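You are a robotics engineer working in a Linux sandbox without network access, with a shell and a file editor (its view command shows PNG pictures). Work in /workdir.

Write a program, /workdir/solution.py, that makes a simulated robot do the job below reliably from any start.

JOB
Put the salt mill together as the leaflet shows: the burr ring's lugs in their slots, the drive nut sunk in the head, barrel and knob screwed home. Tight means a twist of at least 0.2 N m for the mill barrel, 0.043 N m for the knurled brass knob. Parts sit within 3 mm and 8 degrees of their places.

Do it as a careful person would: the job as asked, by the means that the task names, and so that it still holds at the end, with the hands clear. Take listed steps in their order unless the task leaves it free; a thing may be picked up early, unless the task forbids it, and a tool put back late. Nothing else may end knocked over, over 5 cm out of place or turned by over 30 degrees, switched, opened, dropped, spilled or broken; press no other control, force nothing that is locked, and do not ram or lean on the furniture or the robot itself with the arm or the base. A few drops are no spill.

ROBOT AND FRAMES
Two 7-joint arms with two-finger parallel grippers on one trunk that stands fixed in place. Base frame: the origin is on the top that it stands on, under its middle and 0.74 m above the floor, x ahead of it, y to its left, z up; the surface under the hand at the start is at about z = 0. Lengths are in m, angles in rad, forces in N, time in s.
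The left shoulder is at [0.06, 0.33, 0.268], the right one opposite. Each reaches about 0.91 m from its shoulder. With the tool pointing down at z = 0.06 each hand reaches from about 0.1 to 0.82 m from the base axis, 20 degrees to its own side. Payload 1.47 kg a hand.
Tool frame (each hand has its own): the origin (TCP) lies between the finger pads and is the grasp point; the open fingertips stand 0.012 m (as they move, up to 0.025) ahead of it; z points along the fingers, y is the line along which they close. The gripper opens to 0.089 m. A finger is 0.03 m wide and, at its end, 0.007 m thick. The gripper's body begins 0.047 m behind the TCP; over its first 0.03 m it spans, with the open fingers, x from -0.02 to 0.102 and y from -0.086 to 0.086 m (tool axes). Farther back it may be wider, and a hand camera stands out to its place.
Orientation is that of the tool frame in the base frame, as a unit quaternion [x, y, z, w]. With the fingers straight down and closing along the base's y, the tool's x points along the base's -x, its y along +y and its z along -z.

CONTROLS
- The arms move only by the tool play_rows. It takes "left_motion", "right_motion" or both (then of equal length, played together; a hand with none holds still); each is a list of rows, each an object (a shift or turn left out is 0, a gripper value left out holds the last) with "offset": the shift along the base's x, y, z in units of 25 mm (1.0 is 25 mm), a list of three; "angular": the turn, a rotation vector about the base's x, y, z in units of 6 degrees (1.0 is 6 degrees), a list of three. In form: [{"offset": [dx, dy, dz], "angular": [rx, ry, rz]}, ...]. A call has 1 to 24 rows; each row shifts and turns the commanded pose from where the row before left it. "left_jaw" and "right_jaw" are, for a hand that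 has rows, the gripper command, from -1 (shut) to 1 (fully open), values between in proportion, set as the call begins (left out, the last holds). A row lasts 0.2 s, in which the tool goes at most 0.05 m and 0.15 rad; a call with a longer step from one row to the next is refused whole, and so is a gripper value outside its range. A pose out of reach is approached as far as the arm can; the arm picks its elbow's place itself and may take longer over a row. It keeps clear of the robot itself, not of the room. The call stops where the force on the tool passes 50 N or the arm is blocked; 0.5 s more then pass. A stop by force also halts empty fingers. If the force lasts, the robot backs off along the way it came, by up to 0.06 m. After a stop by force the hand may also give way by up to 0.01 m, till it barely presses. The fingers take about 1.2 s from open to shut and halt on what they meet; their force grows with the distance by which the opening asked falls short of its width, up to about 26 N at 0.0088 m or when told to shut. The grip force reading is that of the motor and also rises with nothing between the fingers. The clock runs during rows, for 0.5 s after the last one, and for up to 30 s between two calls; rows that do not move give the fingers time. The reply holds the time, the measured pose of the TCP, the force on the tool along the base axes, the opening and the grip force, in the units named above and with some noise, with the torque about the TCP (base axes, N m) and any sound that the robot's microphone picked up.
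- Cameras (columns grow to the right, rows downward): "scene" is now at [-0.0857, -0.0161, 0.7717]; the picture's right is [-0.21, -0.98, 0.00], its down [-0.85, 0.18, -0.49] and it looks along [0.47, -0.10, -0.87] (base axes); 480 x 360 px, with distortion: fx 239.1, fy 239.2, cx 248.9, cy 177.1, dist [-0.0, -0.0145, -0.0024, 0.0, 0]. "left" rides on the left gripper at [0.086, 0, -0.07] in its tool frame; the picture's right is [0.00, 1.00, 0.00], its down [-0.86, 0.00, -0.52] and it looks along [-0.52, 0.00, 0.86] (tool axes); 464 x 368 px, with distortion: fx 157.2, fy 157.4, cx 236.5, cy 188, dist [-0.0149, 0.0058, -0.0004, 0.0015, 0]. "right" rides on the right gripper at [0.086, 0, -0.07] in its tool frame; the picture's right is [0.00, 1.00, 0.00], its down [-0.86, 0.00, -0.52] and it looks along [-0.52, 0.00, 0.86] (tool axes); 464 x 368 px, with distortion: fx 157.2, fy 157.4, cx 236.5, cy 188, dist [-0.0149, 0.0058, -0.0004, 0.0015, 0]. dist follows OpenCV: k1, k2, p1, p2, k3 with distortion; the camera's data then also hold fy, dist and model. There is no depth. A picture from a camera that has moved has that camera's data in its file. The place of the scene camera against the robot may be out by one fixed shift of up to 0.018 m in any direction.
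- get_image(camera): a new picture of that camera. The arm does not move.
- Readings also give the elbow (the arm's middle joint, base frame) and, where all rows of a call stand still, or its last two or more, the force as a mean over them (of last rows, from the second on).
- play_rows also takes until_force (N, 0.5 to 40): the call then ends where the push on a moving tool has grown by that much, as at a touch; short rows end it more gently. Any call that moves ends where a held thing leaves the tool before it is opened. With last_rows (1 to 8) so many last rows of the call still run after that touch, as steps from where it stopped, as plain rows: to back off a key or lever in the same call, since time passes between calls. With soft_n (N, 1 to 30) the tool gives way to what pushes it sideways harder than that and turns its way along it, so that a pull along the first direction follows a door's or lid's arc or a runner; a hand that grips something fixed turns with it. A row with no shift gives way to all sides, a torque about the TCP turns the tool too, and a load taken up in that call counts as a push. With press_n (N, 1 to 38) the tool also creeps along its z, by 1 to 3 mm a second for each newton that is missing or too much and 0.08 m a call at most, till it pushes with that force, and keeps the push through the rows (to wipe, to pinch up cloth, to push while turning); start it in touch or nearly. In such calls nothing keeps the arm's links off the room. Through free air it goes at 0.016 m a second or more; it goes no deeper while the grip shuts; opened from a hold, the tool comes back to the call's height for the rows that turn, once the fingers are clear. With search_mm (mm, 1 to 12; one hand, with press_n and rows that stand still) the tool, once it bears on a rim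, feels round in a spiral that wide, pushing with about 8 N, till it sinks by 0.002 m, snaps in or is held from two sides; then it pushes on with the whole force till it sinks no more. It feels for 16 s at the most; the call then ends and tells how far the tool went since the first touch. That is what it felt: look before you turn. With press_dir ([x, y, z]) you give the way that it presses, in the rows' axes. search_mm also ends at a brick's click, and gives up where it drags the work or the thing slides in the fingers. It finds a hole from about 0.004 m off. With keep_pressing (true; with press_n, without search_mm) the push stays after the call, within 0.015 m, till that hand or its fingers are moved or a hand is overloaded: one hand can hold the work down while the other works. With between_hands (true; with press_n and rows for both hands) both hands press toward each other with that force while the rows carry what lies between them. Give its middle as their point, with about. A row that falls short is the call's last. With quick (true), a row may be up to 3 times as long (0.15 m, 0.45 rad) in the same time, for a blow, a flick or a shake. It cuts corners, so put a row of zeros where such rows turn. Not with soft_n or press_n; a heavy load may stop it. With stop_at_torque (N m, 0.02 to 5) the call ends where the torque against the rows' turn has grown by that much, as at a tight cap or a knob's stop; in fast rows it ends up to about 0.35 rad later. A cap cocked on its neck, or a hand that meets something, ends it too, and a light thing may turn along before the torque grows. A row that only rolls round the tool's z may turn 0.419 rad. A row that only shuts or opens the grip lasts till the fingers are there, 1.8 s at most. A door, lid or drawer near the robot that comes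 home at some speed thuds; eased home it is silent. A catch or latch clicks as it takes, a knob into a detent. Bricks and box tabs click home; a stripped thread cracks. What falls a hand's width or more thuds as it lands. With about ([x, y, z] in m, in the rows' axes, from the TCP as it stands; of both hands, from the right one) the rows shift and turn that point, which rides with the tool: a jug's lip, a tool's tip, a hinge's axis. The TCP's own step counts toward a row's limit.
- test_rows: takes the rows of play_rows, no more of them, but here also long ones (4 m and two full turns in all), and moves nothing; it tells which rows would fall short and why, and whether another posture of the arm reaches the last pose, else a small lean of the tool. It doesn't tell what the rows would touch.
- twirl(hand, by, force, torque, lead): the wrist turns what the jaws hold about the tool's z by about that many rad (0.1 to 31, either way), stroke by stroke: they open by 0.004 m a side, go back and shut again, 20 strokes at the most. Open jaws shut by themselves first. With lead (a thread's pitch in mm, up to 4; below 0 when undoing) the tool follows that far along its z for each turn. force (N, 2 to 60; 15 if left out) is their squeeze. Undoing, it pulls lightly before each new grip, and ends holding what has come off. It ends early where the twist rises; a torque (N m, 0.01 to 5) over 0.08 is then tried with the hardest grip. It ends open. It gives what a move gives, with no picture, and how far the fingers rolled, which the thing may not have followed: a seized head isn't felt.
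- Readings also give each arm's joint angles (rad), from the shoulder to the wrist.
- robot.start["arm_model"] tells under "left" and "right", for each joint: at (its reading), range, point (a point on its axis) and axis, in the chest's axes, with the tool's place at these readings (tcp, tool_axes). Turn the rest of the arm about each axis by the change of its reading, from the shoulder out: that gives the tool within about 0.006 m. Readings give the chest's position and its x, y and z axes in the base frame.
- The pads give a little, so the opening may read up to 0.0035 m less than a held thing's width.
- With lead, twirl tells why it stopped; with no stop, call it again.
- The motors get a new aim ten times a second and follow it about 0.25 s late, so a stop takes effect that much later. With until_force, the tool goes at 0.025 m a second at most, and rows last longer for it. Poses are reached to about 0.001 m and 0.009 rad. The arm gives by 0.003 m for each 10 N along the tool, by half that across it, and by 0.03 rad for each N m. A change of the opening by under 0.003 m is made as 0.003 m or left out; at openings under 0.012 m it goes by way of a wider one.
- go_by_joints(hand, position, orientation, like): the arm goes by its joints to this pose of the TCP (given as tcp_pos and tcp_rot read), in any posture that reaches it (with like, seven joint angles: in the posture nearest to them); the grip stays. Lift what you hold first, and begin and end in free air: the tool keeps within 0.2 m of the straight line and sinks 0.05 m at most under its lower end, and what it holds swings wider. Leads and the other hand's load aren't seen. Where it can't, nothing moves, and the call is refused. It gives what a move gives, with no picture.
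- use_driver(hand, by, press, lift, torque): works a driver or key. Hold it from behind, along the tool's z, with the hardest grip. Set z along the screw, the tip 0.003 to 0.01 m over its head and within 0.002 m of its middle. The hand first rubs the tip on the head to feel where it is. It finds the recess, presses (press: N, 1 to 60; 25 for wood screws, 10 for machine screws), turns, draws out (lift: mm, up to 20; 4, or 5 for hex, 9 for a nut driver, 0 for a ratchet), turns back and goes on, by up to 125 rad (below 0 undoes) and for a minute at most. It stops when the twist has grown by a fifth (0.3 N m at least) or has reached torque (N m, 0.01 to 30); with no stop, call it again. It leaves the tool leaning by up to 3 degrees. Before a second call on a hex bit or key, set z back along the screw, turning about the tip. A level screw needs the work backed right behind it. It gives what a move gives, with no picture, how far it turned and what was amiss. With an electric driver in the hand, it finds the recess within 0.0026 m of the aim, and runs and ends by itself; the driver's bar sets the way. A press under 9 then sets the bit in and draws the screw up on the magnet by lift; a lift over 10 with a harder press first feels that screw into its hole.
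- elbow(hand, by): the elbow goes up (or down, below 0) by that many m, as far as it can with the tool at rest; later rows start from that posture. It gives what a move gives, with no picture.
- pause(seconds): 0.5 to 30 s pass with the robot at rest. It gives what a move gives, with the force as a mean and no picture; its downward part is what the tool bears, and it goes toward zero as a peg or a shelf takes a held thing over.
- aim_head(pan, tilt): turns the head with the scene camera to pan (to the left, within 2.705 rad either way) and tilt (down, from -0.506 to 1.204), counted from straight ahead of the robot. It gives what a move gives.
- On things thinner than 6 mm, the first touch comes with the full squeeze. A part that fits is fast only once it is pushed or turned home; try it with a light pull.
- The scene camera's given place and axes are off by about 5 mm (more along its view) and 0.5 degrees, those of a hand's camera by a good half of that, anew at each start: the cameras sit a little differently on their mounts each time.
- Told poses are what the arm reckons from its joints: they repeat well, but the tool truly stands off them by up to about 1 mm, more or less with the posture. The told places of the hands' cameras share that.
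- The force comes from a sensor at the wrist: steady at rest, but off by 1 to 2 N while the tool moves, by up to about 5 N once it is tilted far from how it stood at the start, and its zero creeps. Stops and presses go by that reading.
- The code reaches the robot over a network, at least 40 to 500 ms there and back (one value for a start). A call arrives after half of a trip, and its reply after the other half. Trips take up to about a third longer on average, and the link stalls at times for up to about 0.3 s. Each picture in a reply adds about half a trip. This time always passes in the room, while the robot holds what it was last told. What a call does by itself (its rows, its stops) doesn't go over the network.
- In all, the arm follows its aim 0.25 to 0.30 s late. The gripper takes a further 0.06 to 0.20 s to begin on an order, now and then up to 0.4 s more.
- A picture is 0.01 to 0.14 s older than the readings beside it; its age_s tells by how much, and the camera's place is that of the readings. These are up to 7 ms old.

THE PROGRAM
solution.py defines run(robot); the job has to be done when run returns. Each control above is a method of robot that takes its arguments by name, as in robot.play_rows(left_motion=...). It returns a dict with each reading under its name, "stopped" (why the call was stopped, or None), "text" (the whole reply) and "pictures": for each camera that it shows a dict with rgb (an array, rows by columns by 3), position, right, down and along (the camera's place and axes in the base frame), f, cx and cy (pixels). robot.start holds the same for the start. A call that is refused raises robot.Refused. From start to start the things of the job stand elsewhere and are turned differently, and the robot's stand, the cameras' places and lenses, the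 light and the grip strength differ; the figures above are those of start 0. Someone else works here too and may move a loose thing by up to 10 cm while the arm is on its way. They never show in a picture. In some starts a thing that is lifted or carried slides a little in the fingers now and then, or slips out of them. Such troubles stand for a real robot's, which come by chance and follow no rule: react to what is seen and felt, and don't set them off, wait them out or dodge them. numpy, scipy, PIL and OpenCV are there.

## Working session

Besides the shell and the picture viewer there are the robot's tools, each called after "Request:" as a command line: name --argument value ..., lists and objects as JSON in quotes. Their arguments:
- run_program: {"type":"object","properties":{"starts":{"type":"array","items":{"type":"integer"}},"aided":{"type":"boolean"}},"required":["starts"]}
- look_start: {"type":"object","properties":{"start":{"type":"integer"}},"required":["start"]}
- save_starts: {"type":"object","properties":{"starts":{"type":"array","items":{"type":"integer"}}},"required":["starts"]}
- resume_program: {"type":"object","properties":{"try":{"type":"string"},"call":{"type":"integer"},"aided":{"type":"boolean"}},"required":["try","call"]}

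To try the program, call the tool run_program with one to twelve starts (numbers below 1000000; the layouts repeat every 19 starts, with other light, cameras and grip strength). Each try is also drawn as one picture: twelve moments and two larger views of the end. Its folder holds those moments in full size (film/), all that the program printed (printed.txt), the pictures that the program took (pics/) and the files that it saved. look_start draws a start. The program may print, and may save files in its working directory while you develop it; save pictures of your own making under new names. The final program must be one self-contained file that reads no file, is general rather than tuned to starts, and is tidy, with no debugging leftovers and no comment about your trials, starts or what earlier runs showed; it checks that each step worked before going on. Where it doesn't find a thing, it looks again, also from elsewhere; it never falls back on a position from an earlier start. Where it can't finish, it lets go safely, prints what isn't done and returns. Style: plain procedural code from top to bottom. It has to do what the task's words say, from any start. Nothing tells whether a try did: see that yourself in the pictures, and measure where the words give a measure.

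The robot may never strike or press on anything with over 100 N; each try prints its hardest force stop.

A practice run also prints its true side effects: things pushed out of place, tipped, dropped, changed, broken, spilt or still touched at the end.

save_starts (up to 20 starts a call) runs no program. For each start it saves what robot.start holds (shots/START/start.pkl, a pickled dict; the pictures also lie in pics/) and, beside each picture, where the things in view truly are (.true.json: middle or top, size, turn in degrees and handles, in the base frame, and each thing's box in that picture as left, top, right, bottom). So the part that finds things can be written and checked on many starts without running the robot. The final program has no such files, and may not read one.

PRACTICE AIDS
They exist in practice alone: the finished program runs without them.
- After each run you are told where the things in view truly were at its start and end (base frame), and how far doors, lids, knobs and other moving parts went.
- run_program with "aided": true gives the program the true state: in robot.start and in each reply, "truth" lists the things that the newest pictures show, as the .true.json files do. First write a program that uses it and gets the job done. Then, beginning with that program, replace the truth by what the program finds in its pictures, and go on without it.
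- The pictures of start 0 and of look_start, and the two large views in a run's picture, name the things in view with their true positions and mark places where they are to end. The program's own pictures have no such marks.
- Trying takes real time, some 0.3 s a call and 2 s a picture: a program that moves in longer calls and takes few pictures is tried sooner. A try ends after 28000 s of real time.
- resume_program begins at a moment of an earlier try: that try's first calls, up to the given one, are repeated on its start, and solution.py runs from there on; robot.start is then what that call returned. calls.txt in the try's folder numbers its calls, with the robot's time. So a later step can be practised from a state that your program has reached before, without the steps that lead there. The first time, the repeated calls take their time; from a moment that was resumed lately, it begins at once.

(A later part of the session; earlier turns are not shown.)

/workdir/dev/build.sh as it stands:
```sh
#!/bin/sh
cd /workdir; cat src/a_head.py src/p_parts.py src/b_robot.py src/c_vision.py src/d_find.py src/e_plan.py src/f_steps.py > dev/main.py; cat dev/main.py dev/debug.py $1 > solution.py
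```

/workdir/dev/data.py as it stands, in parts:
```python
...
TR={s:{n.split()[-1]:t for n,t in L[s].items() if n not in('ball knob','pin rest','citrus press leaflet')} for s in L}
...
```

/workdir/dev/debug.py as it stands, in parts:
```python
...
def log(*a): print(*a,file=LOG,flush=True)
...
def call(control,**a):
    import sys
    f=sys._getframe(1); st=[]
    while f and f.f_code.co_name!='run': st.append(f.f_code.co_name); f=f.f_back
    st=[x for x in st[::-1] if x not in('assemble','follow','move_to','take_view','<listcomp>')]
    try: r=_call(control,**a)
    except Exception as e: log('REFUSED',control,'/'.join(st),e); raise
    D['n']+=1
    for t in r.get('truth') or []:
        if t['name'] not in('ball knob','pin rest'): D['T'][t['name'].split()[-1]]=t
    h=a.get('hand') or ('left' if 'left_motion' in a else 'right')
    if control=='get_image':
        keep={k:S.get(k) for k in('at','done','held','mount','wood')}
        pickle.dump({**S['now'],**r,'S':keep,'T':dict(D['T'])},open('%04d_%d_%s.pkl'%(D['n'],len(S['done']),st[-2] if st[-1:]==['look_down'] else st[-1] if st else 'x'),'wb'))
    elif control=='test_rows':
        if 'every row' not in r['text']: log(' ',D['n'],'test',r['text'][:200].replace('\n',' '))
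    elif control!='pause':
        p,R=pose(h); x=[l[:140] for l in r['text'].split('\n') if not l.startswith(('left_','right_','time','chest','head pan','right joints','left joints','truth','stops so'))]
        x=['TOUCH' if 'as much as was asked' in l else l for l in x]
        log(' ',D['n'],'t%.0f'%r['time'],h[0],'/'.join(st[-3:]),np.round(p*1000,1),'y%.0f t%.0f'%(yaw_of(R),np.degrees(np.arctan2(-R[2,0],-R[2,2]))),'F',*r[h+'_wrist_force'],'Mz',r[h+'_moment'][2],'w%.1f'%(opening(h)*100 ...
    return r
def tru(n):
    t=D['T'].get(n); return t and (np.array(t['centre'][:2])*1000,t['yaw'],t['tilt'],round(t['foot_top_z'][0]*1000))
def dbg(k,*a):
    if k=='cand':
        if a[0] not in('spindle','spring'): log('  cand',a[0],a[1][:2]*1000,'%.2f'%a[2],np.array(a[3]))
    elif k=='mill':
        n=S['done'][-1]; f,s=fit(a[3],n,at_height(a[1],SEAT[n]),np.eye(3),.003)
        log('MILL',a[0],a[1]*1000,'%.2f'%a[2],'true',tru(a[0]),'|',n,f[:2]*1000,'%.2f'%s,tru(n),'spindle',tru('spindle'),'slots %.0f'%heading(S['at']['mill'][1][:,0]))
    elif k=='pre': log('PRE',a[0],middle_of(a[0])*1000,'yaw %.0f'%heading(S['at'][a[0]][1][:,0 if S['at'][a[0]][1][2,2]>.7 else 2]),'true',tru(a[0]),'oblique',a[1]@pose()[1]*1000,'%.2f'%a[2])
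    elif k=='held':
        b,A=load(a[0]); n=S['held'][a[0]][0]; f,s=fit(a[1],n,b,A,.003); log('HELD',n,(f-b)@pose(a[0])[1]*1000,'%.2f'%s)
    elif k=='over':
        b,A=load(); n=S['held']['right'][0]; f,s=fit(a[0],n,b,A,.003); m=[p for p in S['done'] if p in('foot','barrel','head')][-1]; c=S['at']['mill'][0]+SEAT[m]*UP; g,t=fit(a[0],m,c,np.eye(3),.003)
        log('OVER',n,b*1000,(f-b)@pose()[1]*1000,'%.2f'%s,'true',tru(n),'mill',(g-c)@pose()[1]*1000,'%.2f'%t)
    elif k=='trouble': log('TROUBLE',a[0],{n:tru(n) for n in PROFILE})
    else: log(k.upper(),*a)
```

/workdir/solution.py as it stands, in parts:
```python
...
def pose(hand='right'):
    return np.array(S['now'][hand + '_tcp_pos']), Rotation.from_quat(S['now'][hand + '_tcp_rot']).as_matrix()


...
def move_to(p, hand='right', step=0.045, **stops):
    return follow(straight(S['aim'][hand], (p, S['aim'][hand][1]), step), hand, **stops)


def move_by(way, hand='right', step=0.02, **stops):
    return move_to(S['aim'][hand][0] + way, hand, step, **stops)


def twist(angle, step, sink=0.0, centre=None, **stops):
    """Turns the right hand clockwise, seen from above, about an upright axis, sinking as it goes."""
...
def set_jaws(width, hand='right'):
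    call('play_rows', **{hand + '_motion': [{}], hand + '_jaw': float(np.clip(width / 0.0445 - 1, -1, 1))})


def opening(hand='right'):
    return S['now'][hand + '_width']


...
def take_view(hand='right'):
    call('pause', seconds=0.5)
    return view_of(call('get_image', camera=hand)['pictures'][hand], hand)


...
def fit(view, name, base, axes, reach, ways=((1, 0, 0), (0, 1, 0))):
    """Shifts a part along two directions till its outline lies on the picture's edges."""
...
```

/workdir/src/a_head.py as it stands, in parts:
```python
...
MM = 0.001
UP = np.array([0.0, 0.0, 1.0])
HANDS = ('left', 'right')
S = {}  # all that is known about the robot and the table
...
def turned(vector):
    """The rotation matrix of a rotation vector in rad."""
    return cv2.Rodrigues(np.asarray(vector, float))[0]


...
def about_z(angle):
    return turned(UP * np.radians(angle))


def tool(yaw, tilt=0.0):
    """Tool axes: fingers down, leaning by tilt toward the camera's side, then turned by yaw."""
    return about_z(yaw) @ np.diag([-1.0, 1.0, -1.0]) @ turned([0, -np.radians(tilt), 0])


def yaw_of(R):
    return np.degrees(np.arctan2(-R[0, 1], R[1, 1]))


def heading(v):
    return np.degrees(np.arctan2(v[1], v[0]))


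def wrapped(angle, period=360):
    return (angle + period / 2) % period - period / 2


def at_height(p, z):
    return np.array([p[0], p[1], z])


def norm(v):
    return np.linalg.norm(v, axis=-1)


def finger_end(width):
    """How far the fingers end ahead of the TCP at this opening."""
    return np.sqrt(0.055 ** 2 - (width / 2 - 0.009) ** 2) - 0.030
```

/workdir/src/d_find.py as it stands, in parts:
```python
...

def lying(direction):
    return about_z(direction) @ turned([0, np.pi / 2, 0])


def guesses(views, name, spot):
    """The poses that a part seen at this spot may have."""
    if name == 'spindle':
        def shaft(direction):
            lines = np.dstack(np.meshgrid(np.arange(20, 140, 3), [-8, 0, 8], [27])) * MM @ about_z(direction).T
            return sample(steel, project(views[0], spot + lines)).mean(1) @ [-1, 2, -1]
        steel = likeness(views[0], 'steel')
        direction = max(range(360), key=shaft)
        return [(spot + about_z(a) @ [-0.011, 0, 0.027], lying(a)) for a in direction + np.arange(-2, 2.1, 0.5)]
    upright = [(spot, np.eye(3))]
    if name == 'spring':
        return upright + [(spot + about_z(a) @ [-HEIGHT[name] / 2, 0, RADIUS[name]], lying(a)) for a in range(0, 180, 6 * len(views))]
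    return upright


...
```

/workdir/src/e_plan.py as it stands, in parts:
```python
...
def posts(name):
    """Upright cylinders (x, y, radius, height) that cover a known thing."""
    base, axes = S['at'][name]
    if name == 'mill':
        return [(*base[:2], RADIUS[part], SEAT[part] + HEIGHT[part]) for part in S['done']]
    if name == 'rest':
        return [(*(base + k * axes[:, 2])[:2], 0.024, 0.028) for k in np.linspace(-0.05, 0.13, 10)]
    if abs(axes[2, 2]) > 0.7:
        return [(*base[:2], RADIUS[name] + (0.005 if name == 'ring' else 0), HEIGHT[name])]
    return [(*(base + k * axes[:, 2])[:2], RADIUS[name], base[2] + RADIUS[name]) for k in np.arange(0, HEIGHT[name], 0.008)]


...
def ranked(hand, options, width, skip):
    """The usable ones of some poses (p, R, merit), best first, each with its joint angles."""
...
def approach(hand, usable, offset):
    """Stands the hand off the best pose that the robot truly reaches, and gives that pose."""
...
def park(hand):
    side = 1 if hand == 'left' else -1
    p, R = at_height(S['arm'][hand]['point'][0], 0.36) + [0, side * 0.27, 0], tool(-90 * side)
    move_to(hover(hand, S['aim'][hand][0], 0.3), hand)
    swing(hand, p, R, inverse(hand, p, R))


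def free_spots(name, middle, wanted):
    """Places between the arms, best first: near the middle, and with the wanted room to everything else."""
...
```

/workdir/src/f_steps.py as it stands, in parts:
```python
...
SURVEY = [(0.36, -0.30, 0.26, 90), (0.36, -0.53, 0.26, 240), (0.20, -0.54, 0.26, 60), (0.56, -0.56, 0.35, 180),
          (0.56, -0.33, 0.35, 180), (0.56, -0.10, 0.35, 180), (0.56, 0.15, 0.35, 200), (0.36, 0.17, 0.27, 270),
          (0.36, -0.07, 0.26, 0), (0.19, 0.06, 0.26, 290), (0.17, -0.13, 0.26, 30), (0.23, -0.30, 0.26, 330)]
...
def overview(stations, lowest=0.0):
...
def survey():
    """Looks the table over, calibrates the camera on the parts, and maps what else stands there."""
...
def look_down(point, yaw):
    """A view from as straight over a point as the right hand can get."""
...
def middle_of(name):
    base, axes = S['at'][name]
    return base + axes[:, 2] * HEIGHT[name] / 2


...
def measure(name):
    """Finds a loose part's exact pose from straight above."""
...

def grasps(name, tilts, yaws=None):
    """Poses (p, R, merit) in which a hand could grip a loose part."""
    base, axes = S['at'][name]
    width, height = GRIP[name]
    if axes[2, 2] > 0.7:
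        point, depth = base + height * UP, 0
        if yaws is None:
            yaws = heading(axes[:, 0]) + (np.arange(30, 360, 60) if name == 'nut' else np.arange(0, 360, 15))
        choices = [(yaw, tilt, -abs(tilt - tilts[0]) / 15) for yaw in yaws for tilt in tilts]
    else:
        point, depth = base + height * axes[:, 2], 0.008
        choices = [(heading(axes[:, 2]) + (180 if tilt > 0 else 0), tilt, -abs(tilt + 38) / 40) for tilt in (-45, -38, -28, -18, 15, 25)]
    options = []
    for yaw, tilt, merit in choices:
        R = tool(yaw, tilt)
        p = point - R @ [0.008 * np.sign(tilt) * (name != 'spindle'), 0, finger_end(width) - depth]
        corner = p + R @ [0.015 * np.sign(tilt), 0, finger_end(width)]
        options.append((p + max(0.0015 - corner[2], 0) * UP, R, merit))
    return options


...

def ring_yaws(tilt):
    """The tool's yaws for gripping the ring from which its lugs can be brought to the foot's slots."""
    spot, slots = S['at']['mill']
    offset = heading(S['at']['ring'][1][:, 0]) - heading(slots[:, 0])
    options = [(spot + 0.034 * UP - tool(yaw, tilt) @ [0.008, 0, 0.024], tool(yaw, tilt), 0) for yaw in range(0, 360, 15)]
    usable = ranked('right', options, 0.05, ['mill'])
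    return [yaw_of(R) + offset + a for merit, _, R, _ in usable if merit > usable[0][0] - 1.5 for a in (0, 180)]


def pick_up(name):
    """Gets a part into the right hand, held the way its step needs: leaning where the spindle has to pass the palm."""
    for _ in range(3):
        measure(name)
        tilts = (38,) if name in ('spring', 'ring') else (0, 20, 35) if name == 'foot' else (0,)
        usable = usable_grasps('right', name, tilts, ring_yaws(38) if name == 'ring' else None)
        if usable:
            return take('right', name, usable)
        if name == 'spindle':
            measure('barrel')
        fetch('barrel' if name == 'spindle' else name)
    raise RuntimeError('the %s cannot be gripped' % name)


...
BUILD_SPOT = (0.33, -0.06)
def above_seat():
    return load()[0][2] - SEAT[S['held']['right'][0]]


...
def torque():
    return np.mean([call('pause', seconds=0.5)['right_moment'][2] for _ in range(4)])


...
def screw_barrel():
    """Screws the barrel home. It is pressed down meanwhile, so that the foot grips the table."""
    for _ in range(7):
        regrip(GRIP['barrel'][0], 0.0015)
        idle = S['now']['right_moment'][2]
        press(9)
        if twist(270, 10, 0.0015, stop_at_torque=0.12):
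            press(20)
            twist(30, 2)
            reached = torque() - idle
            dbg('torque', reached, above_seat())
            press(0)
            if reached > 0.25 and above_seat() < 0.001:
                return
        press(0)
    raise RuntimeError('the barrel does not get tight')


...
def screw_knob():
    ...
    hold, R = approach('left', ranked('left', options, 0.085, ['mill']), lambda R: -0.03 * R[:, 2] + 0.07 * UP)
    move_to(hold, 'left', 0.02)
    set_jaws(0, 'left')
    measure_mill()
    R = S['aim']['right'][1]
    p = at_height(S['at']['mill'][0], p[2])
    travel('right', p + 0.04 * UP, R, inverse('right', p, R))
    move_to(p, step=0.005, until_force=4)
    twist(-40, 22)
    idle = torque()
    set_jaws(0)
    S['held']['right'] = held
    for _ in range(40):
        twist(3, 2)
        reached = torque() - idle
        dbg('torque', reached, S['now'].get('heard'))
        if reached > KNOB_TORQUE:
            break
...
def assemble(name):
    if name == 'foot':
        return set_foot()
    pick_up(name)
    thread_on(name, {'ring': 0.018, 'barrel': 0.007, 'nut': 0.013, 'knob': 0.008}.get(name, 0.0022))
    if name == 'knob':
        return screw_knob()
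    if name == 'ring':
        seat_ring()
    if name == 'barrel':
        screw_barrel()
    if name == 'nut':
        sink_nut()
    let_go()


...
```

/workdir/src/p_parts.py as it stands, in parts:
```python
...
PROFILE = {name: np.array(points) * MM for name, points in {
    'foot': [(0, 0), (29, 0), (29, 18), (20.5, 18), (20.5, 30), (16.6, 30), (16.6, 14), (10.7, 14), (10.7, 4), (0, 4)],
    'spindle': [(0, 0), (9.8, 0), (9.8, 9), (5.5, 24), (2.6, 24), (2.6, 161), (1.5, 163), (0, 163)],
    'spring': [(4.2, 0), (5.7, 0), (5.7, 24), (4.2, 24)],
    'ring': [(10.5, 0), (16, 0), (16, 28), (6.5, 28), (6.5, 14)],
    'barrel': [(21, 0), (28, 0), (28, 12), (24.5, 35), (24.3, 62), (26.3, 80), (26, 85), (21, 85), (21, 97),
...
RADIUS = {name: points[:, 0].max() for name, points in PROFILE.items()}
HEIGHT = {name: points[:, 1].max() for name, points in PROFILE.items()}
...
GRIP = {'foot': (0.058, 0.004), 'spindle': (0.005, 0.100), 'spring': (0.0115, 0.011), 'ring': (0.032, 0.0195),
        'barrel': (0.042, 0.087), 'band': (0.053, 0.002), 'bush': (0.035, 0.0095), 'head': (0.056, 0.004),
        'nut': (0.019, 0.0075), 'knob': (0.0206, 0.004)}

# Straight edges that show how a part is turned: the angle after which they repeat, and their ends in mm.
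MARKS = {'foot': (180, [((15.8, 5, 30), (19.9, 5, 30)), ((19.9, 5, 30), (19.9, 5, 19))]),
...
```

View /workdir/runs/016_start25/film.png

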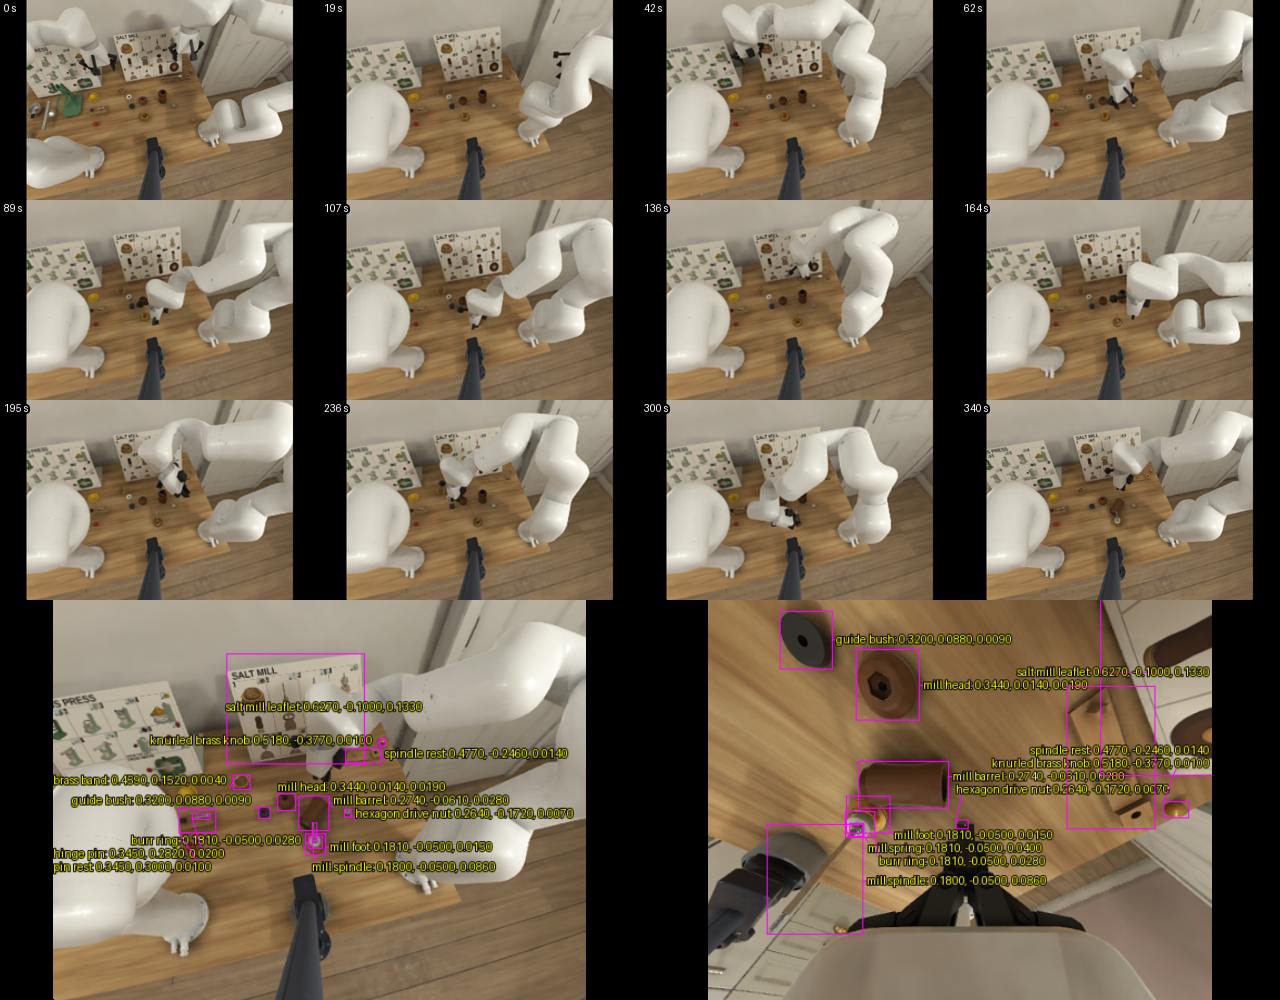

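```bash
cd /workdir && tail -9 runs/016_start25/log.txt | cut -c1-220; grep -n -A60 'OVER barrel' runs/016_start0/log.txt | cut -d- -f2- | cut -c1-190
```

```text
  cand barrel [ 316. -106.] 0.21 [0.36]
  216 t326 r pick_up/take/set_jaws [ 260.8 -168.5  156.8] y-141 t-0 F 0.3 0.3 0.1 Mz 0.01 w58.1 q3 -0.1 q7 0.1 
  219 t328 r take/approach/travel [ 327.7 -114.3  151.1] y-135 t0 F 0.3 0.7 0.3 Mz 0.01 w58.1 q3 -0.2 q7 -0.1 
PRE barrel [ 327.83 -113.58   48.5 ] yaw 0 true (array([ 327., -114.]), 180.0, 0, 0) oblique [-0.81  0.61 -0.  ] 0.42
  223 t333 r pick_up/take [ 327.7 -113.7  111.1] y-135 t0 F 0.3 0.9 0.2 Mz 0.02 w58.1 q3 -0.2 q7 -0.1 
  224 t335 r pick_up/take/set_jaws [ 327.7 -113.7  111.3] y-135 t0 F 0.2 0.8 0.4 Mz 0.02 w43.9 q3 -0.2 q7 -0.1 
HELD barrel [-0.68  0.38 -0.  ] 0.39
  227 t338 r pick_up/take/move_by [ 327.1 -113.6  151.1] y-135 t-0 F 0.4 0.3 0.3 Mz 0.01 w32.0 q3 -0.2 q7 -0.1 up21.8 stopped in row 4 (right hand): the held thing left the tool; the commanded pose is now the measured on
TROUBLE stopped in row 4 (right hand): the held thing left the tool; the commanded pose is now the measured one {'foot': (array([181., -50.]), -105.0, 0, 0), 'spindle': (array([180., -50.]), 15.0, 0, 4), 'spring': (array
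170.07  181.9 ] [-0.6  0.4 -0. ] 0.52 true (array([ 300., -170.]), 76.0, 0, 182) mill [-0.98 -1.31 -0.  ] 0.49
  248 t328 r thread_on/feel_down/move_by [ 301.  -169.6  244.9] y-150 t-0 F -0.1 0.2 -1.0 Mz -0.01 w43.9 q3 0.0 q7 0.1 up116.0
  249 t334 r thread_on/feel_down/move_by [ 300.7 -169.8  196.4] y-150 t-0 F -0.1 0.2 -0.9 Mz -0.01 w43.9 q3 0.0 q7 0.1 up67.5
  250 t339 r thread_on/feel_down/move_by [ 300.9 -169.7  149. ] y-150 t-0 F -0.2 0.1 -0.8 Mz -0.01 w43.9 q3 0.0 q7 0.1 up20.1
  251 t342 r thread_on/feel_down/move_by [ 301.1 -169.7  132.6] y-150 t-0 F -0.2 -0.2 0.0 Mz -0.01 w43.9 q3 0.0 q7 0.1 up3.7 TOUCH
  252 t343 r screw_barrel/regrip/set_jaws [ 301.1 -169.7  132.5] y-150 t-0 F -0.1 0.1 -0.2 Mz -0.02 w53.2 q3 0.0 q7 0.1 
  253 t345 r screw_barrel/regrip/twist [ 300.3 -169.6  134.4] y8 t-0 F -0.1 0.3 -0.1 Mz -0.02 w53.2 q3 -0.5 q7 -2.4 
  254 t347 r screw_barrel/regrip/set_jaws [ 300.5 -170.   134.6] y8 t-0 F -0.1 -0.5 0.0 Mz -0.02 w43.7 q3 -0.5 q7 -2.4 
  255 t348 r screw_barrel/press/move_by [ 301.5 -169.6  134.7] y8 t-0 F -3.0 -2.3 9.4 Mz -0.02 w43.7 q3 -0.5 q7 -2.4 up5.8
  256 t349 r screw_barrel/press/move_by [ 301.  -170.   134.4] y8 t0 F -1.7 -0.7 7.8 Mz -0.03 w43.7 q3 -0.5 q7 -2.4 up5.5
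  257 t355 r screw_barrel/twist [ 300.5 -169.1  132.4] y137 t-0 F -4.2 0.9 9.0 Mz 0.03 w43.7 q3 0.3 q7 1.2 up3.5
  258 t356 r screw_barrel/twist [ 301.  -168.9  132.1] y98 t0 F -2.4 1.5 7.8 Mz 0.0 w43.7 q3 0.4 q7 1.8 up3.2
  259 t357 r screw_barrel/press/move_by [ 299.8 -169.4  132. ] y98 t-0 F 2.2 1.8 -0.3 Mz 0.02 w43.7 q3 0.4 q7 1.8 up3.1
  260 t358 r screw_barrel/press/move_by [ 300.4 -169.8  132.1] y98 t0 F 0.8 1.8 1.8 Mz 0.01 w43.7 q3 0.4 q7 1.8 up3.2
  261 t359 r screw_barrel/press/move_by [ 299.9 -169.5  132. ] y98 t-0 F 1.2 1.2 0.0 Mz 0.02 w43.7 q3 0.4 q7 1.8 up3.1
  262 t360 r screw_barrel/regrip/set_jaws [ 300.  -169.6  132. ] y98 t0 F -0.1 0.4 -0.3 Mz -0.02 w52.8 q3 0.4 q7 1.8 
  263 t363 r screw_barrel/regrip/twist [ 299.7 -169.7  133.3] y-4 t0 F -0.3 0.2 -0.3 Mz -0.01 w52.8 q3 -0.5 q7 -2.2 
  264 t365 r screw_barrel/regrip/set_jaws [ 299.7 -169.2  133.4] y-4 t0 F -0.2 1.0 -0.1 Mz -0.01 w43.9 q3 -0.5 q7 -2.2 
  265 t366 r screw_barrel/press/move_by [ 300.1 -168.7  133.5] y-4 t0 F -3.8 -1.3 9.5 Mz -0.03 w43.9 q3 -0.5 q7 -2.2 up4.6
  266 t367 r screw_barrel/press/move_by [ 299.7 -168.8  133.4] y-4 t0 F -1.5 -0.6 8.1 Mz -0.04 w43.9 q3 -0.5 q7 -2.2 up4.5
  267 t373 r screw_barrel/twist [ 300.  -168.7  131.5] y125 t0 F -1.2 -1.0 7.3 Mz 0.02 w43.7 q3 0.3 q7 1.4 up2.6
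  268 t375 r screw_barrel/twist [ 299.8 -168.7  131.1] y87 t0 F -0.9 -0.7 7.9 Mz 0.03 w43.7 q3 0.5 q7 2.0 up2.2
  269 t376 r screw_barrel/press/move_by [ 299.1 -169.6  131.5] y86 t0 F 2.6 1.9 0.8 Mz 0.03 w43.7 q3 0.5 q7 2.0 up2.6
  270 t377 r screw_barrel/press/move_by [ 299.5 -169.3  131.4] y86 t0 F 0.7 0.9 0.1 Mz 0.02 w43.7 q3 0.5 q7 2.0 up2.5
  271 t378 r screw_barrel/regrip/set_jaws [ 299.5 -169.2  131.3] y86 t0 F -0.2 0.0 -0.1 Mz -0.02 w53.2 q3 0.5 q7 2.0 
  272 t381 r screw_barrel/regrip/twist [ 299.1 -169.6  132.7] y-5 t-0 F -0.1 0.3 -0.1 Mz -0.02 w53.2 q3 -0.5 q7 -2.2 
  273 t383 r screw_barrel/regrip/set_jaws [ 299.2 -169.1  133. ] y-5 t-0 F -0.3 1.2 -0.1 Mz -0.02 w43.7 q3 -0.5 q7 -2.2 
  274 t384 r screw_barrel/press/move_by [ 300.4 -168.5  133. ] y-5 t-0 F -3.8 -2.1 11.8 Mz -0.04 w43.7 q3 -0.5 q7 -2.2 up4.1
  275 t385 r screw_barrel/press/move_by [ 299.3 -169.   132.6] y-5 t0 F -0.7 0.5 5.5 Mz -0.05 w43.7 q3 -0.5 q7 -2.2 up3.7
  276 t386 r screw_barrel/press/move_by [ 299.5 -168.9  132.6] y-5 t0 F -2.6 -1.2 10.6 Mz -0.03 w43.7 q3 -0.5 q7 -2.2 up3.7
  277 t387 r screw_barrel/press/move_by [ 299.2 -169.1  132.6] y-5 t0 F 1.1 1.6 6.4 Mz -0.02 w43.7 q3 -0.5 q7 -2.2 up3.7
  278 t392 r screw_barrel/twist [ 299.3 -169.1  131.6] y-167 t-0 F -0.8 0.2 0.4 Mz -0.07 w43.7 q3 0.1 q7 0.3 up2.7 stopped in row 18 (right hand): the torque grew by the amount asked; the co
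  279 t394 r screw_barrel/press/move_by [ 301.2 -168.2  130.5] y-167 t-0 F -3.6 -2.8 13.3 Mz -0.08 w43.7 q3 0.1 q7 0.3 up1.6
  280 t395 r screw_barrel/press/move_by [ 300.7 -169.   127.7] y-167 t-1 F 0.0 -2.6 13.5 Mz -0.13 w43.7 q3 0.1 q7 0.3 up-1.2
  281 t396 r screw_barrel/press/move_by [ 300.9 -169.3  126.9] y-167 t-1 F -3.9 0.0 19.2 Mz -0.1 w43.7 q3 0.1 q7 0.3 up-2.0
  282 t397 r screw_barrel/press/move_by [ 300.7 -169.1  126.9] y-167 t-1 F 0.2 -1.6 18.4 Mz -0.06 w43.7 q3 0.1 q7 0.3 up-2.0
  283 t401 r screw_barrel/twist [ 300.6 -170.1  127.1] y164 t-1 F 1.9 -3.6 18.1 Mz 0.31 w43.2 q3 0.2 q7 0.8 up-1.8
TORQUE 0.1025 -0.001791134477756983
  288 t406 r screw_barrel/press/move_by [ 299.  -171.   127.2] y163 t-1 F 2.5 1.9 3.6 Mz -0.02 w43.2 q3 0.2 q7 0.8 up-1.7
  289 t407 r screw_barrel/press/move_by [ 298.7 -171.4  127.3] y163 t-1 F 1.5 2.6 -0.3 Mz -0.06 w43.2 q3 0.2 q7 0.8 up-1.6
  290 t408 r screw_barrel/press/move_by [ 299.3 -170.8  127.1] y163 t-0 F 1.5 1.8 1.5 Mz -0.03 w43.2 q3 0.2 q7 0.8 up-1.8
  291 t409 r screw_barrel/press/move_by [ 299.3 -170.8  127.1] y163 t-0 F 1.4 1.5 0.3 Mz -0.04 w43.2 q3 0.2 q7 0.8 up-1.8
  292 t410 r screw_barrel/regrip/set_jaws [ 299.  -171.1  126.7] y163 t-0 F -0.1 0.4 -0.4 Mz -0.01 w52.4 q3 0.2 q7 0.8 
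  293 t413 r screw_barrel/regrip/twist [ 299.2 -170.6  128.5] y4 t-0 F 0.0 0.1 -0.2 Mz -0.01 w52.4 q3 -0.5 q7 -2.4 
  294 t415 r screw_barrel/regrip/set_jaws [ 299.4 -170.3  128.9] y3 t-0 F 0.0 0.9 -0.2 Mz -0.01 w43.2 q3 -0.5 q7 -2.4 
  295 t416 r screw_barrel/press/move_by [ 299.7 -169.8  128.3] y4 t-0 F -3.4 0.3 8.9 Mz 0.05 w43.2 q3 -0.5 q7 -2.4 up-0.6
  296 t417 r screw_barrel/press/move_by [ 299.4 -169.6  128.2] y4 t-0 F 0.4 -0.8 7.4 Mz 0.08 w43.2 q3 -0.5 q7 -2.4 up-0.7
  297 t418 r screw_barrel/twist [ 298.4 -169.8  127.7] y2 t0 F -1.4 -0.2 1.0 Mz -0.06 w42.8 q3 -0.5 q7 -2.3 up-1.2 stopped in row 2 (right hand): the torque grew by the amount asked; the com
  298 t419 r screw_barrel/press/move_by [ 300.3 -168.7  127.6] y2 t0 F -5.3 -3.3 18.0 Mz -0.02 w42.4 q3 -0.5 q7 -2.3 up-1.3
  299 t420 r screw_barrel/press/move_by [ 298.6 -169.6  127.4] y2 t0 F -3.4 -2.4 16.5 Mz 0.01 w42.4 q3 -0.5 q7 -2.3 up-1.5
  300 t420 r screw_barrel/press/move_by [ 298.4 -169.8  127.3] y2 t0 F -1.7 -1.0 17.6 Mz 0.01 w42.4 q3 -0.5 q7 -2.3 up-1.6
  301 t421 r screw_barrel/press/move_by [ 298.3 -169.8  127.3] y2 t1 F -0.7 -0.5 20.9 Mz 0.0 w42.4 q3 -0.5 q7 -2.3 up-1.6
  302 t425 r screw_barrel/twist [ 297.9 -170.6  127.1] y-27 t0 F 1.3 -3.8 19.5 Mz 0.32 w42.8 q3 -0.4 q7 -1.9 up-1.8
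TORQUE 0.105 -0.0017909302480142962
  307 t431 r screw_barrel/press/move_by [ 296.7 -171.4  127.5] y-28 t1 F 3.0 1.6 3.7 Mz 0.0 w42.8 q3 -0.4 q7 -1.9 up-1.4
  308 t432 r screw_barrel/press/move_by [ 297.1 -171.4  127.4] y-28 t0 F 2.4 2.1 0.4 Mz -0.02 w42.8 q3 -0.4 q7 -1.9 up-1.5
  309 t433 r screw_barrel/press/move_by [ 297.5 -171.4  127.4] y-28 t0 F 1.2 2.5 1.5 Mz -0.03 w42.8 q3 -0.4 q7 -1.9 up-1.5
  310 t434 r screw_barrel/press/move_by [ 297.7 -171.2  127.4] y-28 t0 F 1.2 1.6 0.0 Mz -0.03 w42.8 q3 -0.4 q7 -1.9 up-1.5
  311 t435 r screw_barrel/regrip/set_jaws [ 297.6 -171.2  127.3] y-28 t0 F 0.0 0.1 -0.1 Mz -0.01 w53.2 q3 -0.4 q7 -1.9 
  312 t436 r screw_barrel/regrip/twist [ 297.7 -170.9  129.2] y20 t0 F 0.0 0.3 -0.3 Mz -0.01 w53.2 q3 -0.5 q7 -2.6 
  313 t438 r screw_barrel/regrip/set_jaws [ 297.5 -170.4  129.1] y20 t0 F -0.4 0.9 -0.2 Mz -0.02 w43.9 q3 -0.5 q7 -2.6 
```

```bash
cd /workdir && python3 - <<'E'
p='src/a_head.py'; s=open(p).read()
s=s.replace('''def yaw_of(R):''','''def leaning(direction, lean):
    """The axes of a part whose top leans over toward this direction."""
    return about_z(direction) @ turned([0, np.radians(lean), 0])


def yaw_of(R):''')
open(p,'w').write(s)

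p='src/p_parts.py'; s=open(p).read()
s=s.replace('''# Straight edges''','''# Width and height of the place where a part that has fallen over is gripped.
BELLY = {'foot': (0.058, 0.013), 'spindle': (0.005, 0.100), 'spring': (0.0115, 0.016), 'ring': (0.032, 0.020),
         'barrel': (0.050, 0.052), 'band': (0.053, 0.004), 'bush': (0.035, 0.015), 'head': (0.056, 0.015),
         'nut': (0.021, 0.010), 'knob': (0.0206, 0.012)}

# Straight edges''')
s+='''

def lowest_point(name, axes):
    """How far a part with these axes reaches below the middle of its underside."""
    return (PROFILE[name] @ [norm(axes[:2, 2]), -axes[2, 2]]).max()
'''
open(p,'w').write(s)

p='src/d_find.py'; s=open(p).read()
s=s.replace('''def lying(direction):
    return about_z(direction) @ turned([0, np.pi / 2, 0])


''','').replace('lying(a)','leaning(a, 90)')
open(p,'w').write(s)

p='src/e_plan.py'; s=open(p).read()
s=s.replace("if abs(axes[2, 2]) > 0.7:","if abs(axes[2, 2]) > 0.99:")
s=s.replace("RADIUS[name], base[2] + RADIUS[name]) for k","RADIUS[name], base[2] + lowest_point(name, -axes)) for k")
open(p,'w').write(s)

p='src/f_steps.py'; s=open(p).read()
a=s.index('def grasps('); b=s.index('def ring_yaws')
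s=s[:a]+'''def upright(name):
    return S['at'][name][1][2, 2] > 0.99


def grip_width(name):
    return (GRIP if upright(name) else BELLY)[name][0]


def grasps(hand, name, tilts, yaws=None):
    """The usable poses for gripping a loose part; the first tilt is the one most wanted."""
    base, axes = S['at'][name]
    width, height = (GRIP if upright(name) else BELLY)[name]
    if yaws is None:
        yaws = heading(axes[:, 0]) + (np.arange(30, 360, 60) if name == 'nut' else np.arange(0, 360, 15))
    options = []
    for tilt in tilts:
        side, end = np.sign(tilt), finger_end(width)
        for yaw in yaws if abs(axes[2, 2]) > 0.99 else [heading(axes[:, 2]) + 180 * (tilt > 0)]:
            R = tool(yaw, tilt)
            p = base + height * axes[:, 2] - R @ ([0.008 * side, 0, end] if upright(name) else [0, 0, end - 0.008])
            corner = p + R @ [0.015 * side, 0, end]
            if corner[2] < MM:
                p = p + R[:, 0] * (MM - corner[2]) / R[2, 0]
            options.append((p, R, -abs(tilt - tilts[0]) / (15 if upright(name) else 60)))
    return ranked(hand, options, width + 0.016, [name] + ['rest'] * (name == 'spindle' and base[2] > 0.02))


def take(hand, name, usable):
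    """Grips a loose part and lifts it clear."""
    width = grip_width(name)
    base, axes = S['at'][name]
    set_jaws(width + 0.016, hand)
    p, R = approach(hand, usable, lambda R: 0.04 * UP)
    found, support = fit(take_view(hand), name, base, axes, 0.008)
    dbg('pre', name, found - base, support)
    if norm(found - base) > (0.0035 if hand == 'right' else 0.008) or support < 0.15:
        raise RuntimeError('the %s is no longer where it was' % name)
    if move_to(p, hand, 0.005, until_force=5) and pose(hand)[0][2] > p[2] + 0.002:
        raise RuntimeError('the fingers met something on their way to the %s' % name)
    set_jaws(0, hand)
    if abs(opening(hand) - width) > 0.004 and (upright(name) or opening(hand) < width):
        set_jaws(width + 0.016, hand)
        raise RuntimeError('the grip on the %s failed' % name)
    p, R = pose(hand)
    del S['at'][name]
    if abs(axes[2, 2]) < 0.99:
        axes = about_z(wrapped(yaw_of(R) - heading(axes[:, 2]), 180)) @ axes
    S['held'][hand] = name, (base - p) @ R * [1, 0, 1], R.T @ axes
    dbg('held', hand, take_view(hand))
    move_by(0.04 * UP, hand, 0.01)


def load(hand='right'):
    """The pose of the part in the hand."""
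    (p, R), (_, base, axes) = pose(hand), S['held'][hand]
    return p + R @ base, R @ axes


def settings(hand, spot, yaws=range(0, 360, 15), tilts=(-90, 90)):
    """Poses (p, R, merit) in which the hand holds its part on the spot, as upright as this range of tilts allows."""
    name, base, axes = S['held'][hand]
    tilt = np.clip(np.degrees(np.arctan2(-axes[0, 2], -axes[2, 2])), *tilts)
    turns = [tool(yaw, tilt if abs(tilt) > 1 else 0) for yaw in yaws]
    return [(spot + lowest_point(name, R @ axes) * UP - R @ base, R, 0) for R in turns]


def let_go(hand='right'):
    S['held'][hand] = None
    set_jaws(opening(hand) + 0.014, hand)
    move_by(-0.045 * S['aim'][hand][1][:, 2], hand, 0.015)


def put_down(hand, spots, tilts=(-55, 40)):
    """Sets the part in the hand on the first of these spots that the hand can get at."""
    name = S['held'][hand][0]
    usable = []
    for spot in spots[:60:3]:
        usable = usable or ranked(hand, settings(hand, spot, tilts=tilts), opening(hand) + 0.014, ())
    p, _ = approach(hand, usable, lambda R: 0.03 * UP)
    move_to(p - 0.003 * UP, hand, 0.0025, until_force=4)
    base, axes = load(hand)
    axes = about_z(heading(axes[:, 0])) if axes[2, 2] > 0.8 else axes
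    S['at'][name] = at_height(base, lowest_point(name, axes)), axes
    let_go(hand)


def fetch(name):
    """Moves a part that cannot be gripped as the job needs to a free spot, and turns it toward upright on the way."""
    tilts = (0, 20, 35, -20, -35) if upright(name) else (-52, -45, -35, 35, 25)
    hand = 'right' if grasps('right', name, tilts) else 'left'
    if hand == 'left':
        park('right')
    take(hand, name, grasps(hand, name, tilts))
    put_down(hand, free_spots(name, BUILD_SPOT, 0.09))
    if hand == 'left':
        park('left')


'''+s[b:]
a=s.index("        tilts = (38,) if name"); b=s.index("        if usable:\n            return take")
s=s[:a]+'''        tilts = {'foot': (0, 20, 35), 'spindle': (-38, -45, -28, -18, 15, 25), 'spring': (38,), 'ring': (38,)}.get(name, (0,))
        usable = (upright(name) or name == 'spindle') and grasps('right', name, tilts, ring_yaws(38) if name == 'ring' else None)
'''+s[b:]
s=s.replace('''    return np.mean([call('pause', seconds=0.5)['right_moment'][2] for _ in range(4)])
''','''    return S['now']['right_moment'][2]


def idle_torque():
    return np.mean([call('pause', seconds=0.5)['right_moment'][2] for _ in range(4)])
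''')
s=s.replace("idle = S['now']['right_moment'][2]","idle = torque()").replace("    twist(-40, 22)\n    idle = torque()","    twist(-40, 22)\n    idle = idle_torque()")
s=s.replace("{'ring': 0.018, 'barrel': 0.007, 'nut': 0.013, 'knob': 0.008}.get(name, 0.0022)","{'ring': 0.018, 'barrel': 0.007, 'head': 0.0022, 'nut': 0.013, 'knob': 0.008}.get(name, 0.004)")
s=s.replace("if reached > 0.25 and above_seat() < 0.001:","if reached > 0.25 and above_seat() < 0.002:")
open(p,'w').write(s)

p='dev/debug.py'; s=open(p).read()
s=s.replace("if S['held']['right'] else '',*x)","if S['held']['right'] else '',slid(h),*x)")
s=s.replace("def tru(n):","""def slid(h):
    if not S['held'][h] or S['held'][h][0] not in D['T']: D['sl']=None; return ''
    n=S['held'][h][0]; b,A=load(h); t=D['T'][n]; d=(np.array(t['centre'])-b-A[:,2]*HEIGHT[n]/2)@pose(h)[1]*1000; a=t['tilt']-np.degrees(np.arccos(min(1,A[2,2])))
    old,D['sl']=D.get('sl'),np.r_[d,a/1.5]
    return 'off(%.0f %.0f %.0f %.0f)'%(*d,a)+(' SLID' if old is not None and norm(D['sl']-old)>2 else '')
def tru(n):""")
s=s.replace("log('TROUBLE',a[0],{n:tru(n) for n in PROFILE})","n=list(PROFILE)[len(S['done'])]; log('TROUBLE',n,tru(n),a[0])")
s=s.replace("return t and (np.array(t['centre'][:2])*1000,t['yaw'],t['tilt'],round(t['foot_top_z'][0]*1000))","return t and '(%.0f,%.0f y%.0f t%.0f z%.0f)'%(*np.array(t['centre'][:2])*1000,t['yaw'],t['tilt'],t['foot_top_z'][0]*1000)")
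open(p,'w').write(s)
E
cat > dev/x17.py <<'E'

KNOB_TORQUE=0.45
_run=run
def setup(robot):
    S.update(robot=robot, now=robot.start, at={}, done=[], held=dict.fromkeys(HANDS), mount={hand: np.zeros(6) for hand in HANDS},
             arm={hand: {key: np.array(value, float) for key, value in robot.start['arm_model'][hand].items()} for hand in HANDS})
    S['aim'] = {hand: pose(hand) for hand in HANDS}
    park('left'); survey()
def closeups(n):
    c=np.array(D['T'][n]['centre']); y=heading(c-S['arm']['right']['point'][0])+180
    log('CLOSE',n,D['n'],tru(n))
    look_down(at_height(c,D['T'][n]['foot_top_z'][1]),y)
    for a in (-60,60): look_down(at_height(c,D['T'][n]['foot_top_z'][1])-about_z(y+a)@[.07,0,0],y+a)
def guard(f,*a):
    try: f(*a)
    except Exception as e:
        log('EXC',a,traceback.format_exc()[-300:])
        S['held']['right']=None; set_jaws(opening()+.014); move_by(.04*UP)
def snap(n):
    b,A=S['at'][n]; S['at'][n]=b+at_height(np.array(D['T'][n]['centre'])-middle_of(n),0),A
def topple(n):
    measure(n); here=S['at'][n][0]
    take('right',n,grasps('right',n,(36,)))
    put_down('right',free_spots(n,here[:2],.06),(-54,-54)); closeups(n)
def invert(n):
    if abs(D['T'][n]['tilt']-90)>30: return
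    snap(n); b,A=S['at'][n]; w,h=BELLY[n]; o=[]
    for t in (-52,36):
        R=tool(heading(A[:,2])+180*(t<0),t); e=finger_end(w); p=b+(h-.004)*A[:,2]-R@[0,0,e-.008]; c=p+R@[.015*np.sign(t),0,e]
        o.append((p+R[:,0]*max(MM-c[2],0)/R[2,0],R,0))
    take('right',n,ranked('right',o,w+.016,[n])); t=38 if pose()[1][2,0]>0 else -54
    put_down('right',free_spots(n,b[:2],.06),(t,t)); closeups(n)
def right_up(n):
    if D['T'][n]['tilt']<10: return
    snap(n); fetch(n); take_view(); log('UP',n,tru(n))
def drop(n,z,t):
    measure(n); take('right',n,grasps('right',n,(-38,-28,-18) if n=='spindle' else (0,20,35)))
    spot=free_spots(n,BUILD_SPOT,.09)[0]; t=t+(35 if n=='spindle' else 0)
    approach('right',ranked('right',settings('right',spot+z*UP,tilts=(t,t)),.08,()),lambda R:0)
    S['held']['right']=None; set_jaws(.08); call('pause',seconds=3); take_view(); log('DROP',n,spot*1000,tru(n))
    S['at'][n]=at_height(D['T'][n]['centre'],0),np.eye(3); closeups(n)
def run(robot):
    f=[t for t in robot.start['truth'] if t['name']=='mill foot'][0]['centre'][:2]
    mode=[m for m,xy in MODES if norm(np.array(f)-xy)<.003]
    N=['barrel','head','foot','ring','bush','knob','nut','spring']
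    if not mode:
        _run(robot)
        if len(S['done'])<10:
            n=list(PROFILE)[len(S['done'])]; S['held']['right']=None; set_jaws(opening()+.014); move_by(.05*UP); list(overview(SURVEY,.35)); closeups(n)
        return
    setup(robot); log('MODE',mode)
    if mode==['drop']:
        for n in N+['band','spindle']: guard(drop,n,.15,8)
        list(overview(SURVEY,.35)); return
    for n in N: guard(topple,n)
    list(overview(SURVEY,.35))
    if mode==['invert']:
        for n in N[:6]: guard(invert,n)
        list(overview(SURVEY,.35))
    else:
        for n in N: guard(right_up,n)
E
python3 - <<'E'
import sys; sys.path.insert(0,'/workdir/dev')
from data import *
M=[('invert',4),('up',5),('drop',9),('drop',12)]
open('/workdir/dev/x17.py','a').write('MODES=%r\n'%[(m,TR[l]['foot']['centre'][:2]) for m,l in M])
E
sh dev/build.sh dev/x17.py; python3 -c "
import ast;ast.parse(open('/workdir/solution.py').read())"; python3 -m pyflakes solution.py 2>/dev/null; grep -n "usable_grasps\|lying(" solution.py; tail -1 solution.py
```

```text
MODES=[('invert', [0.362, 0.189]), ('up', [0.341, -0.196]), ('drop', [0.442, 0.061]), ('drop', [0.284, 0.076])]
```

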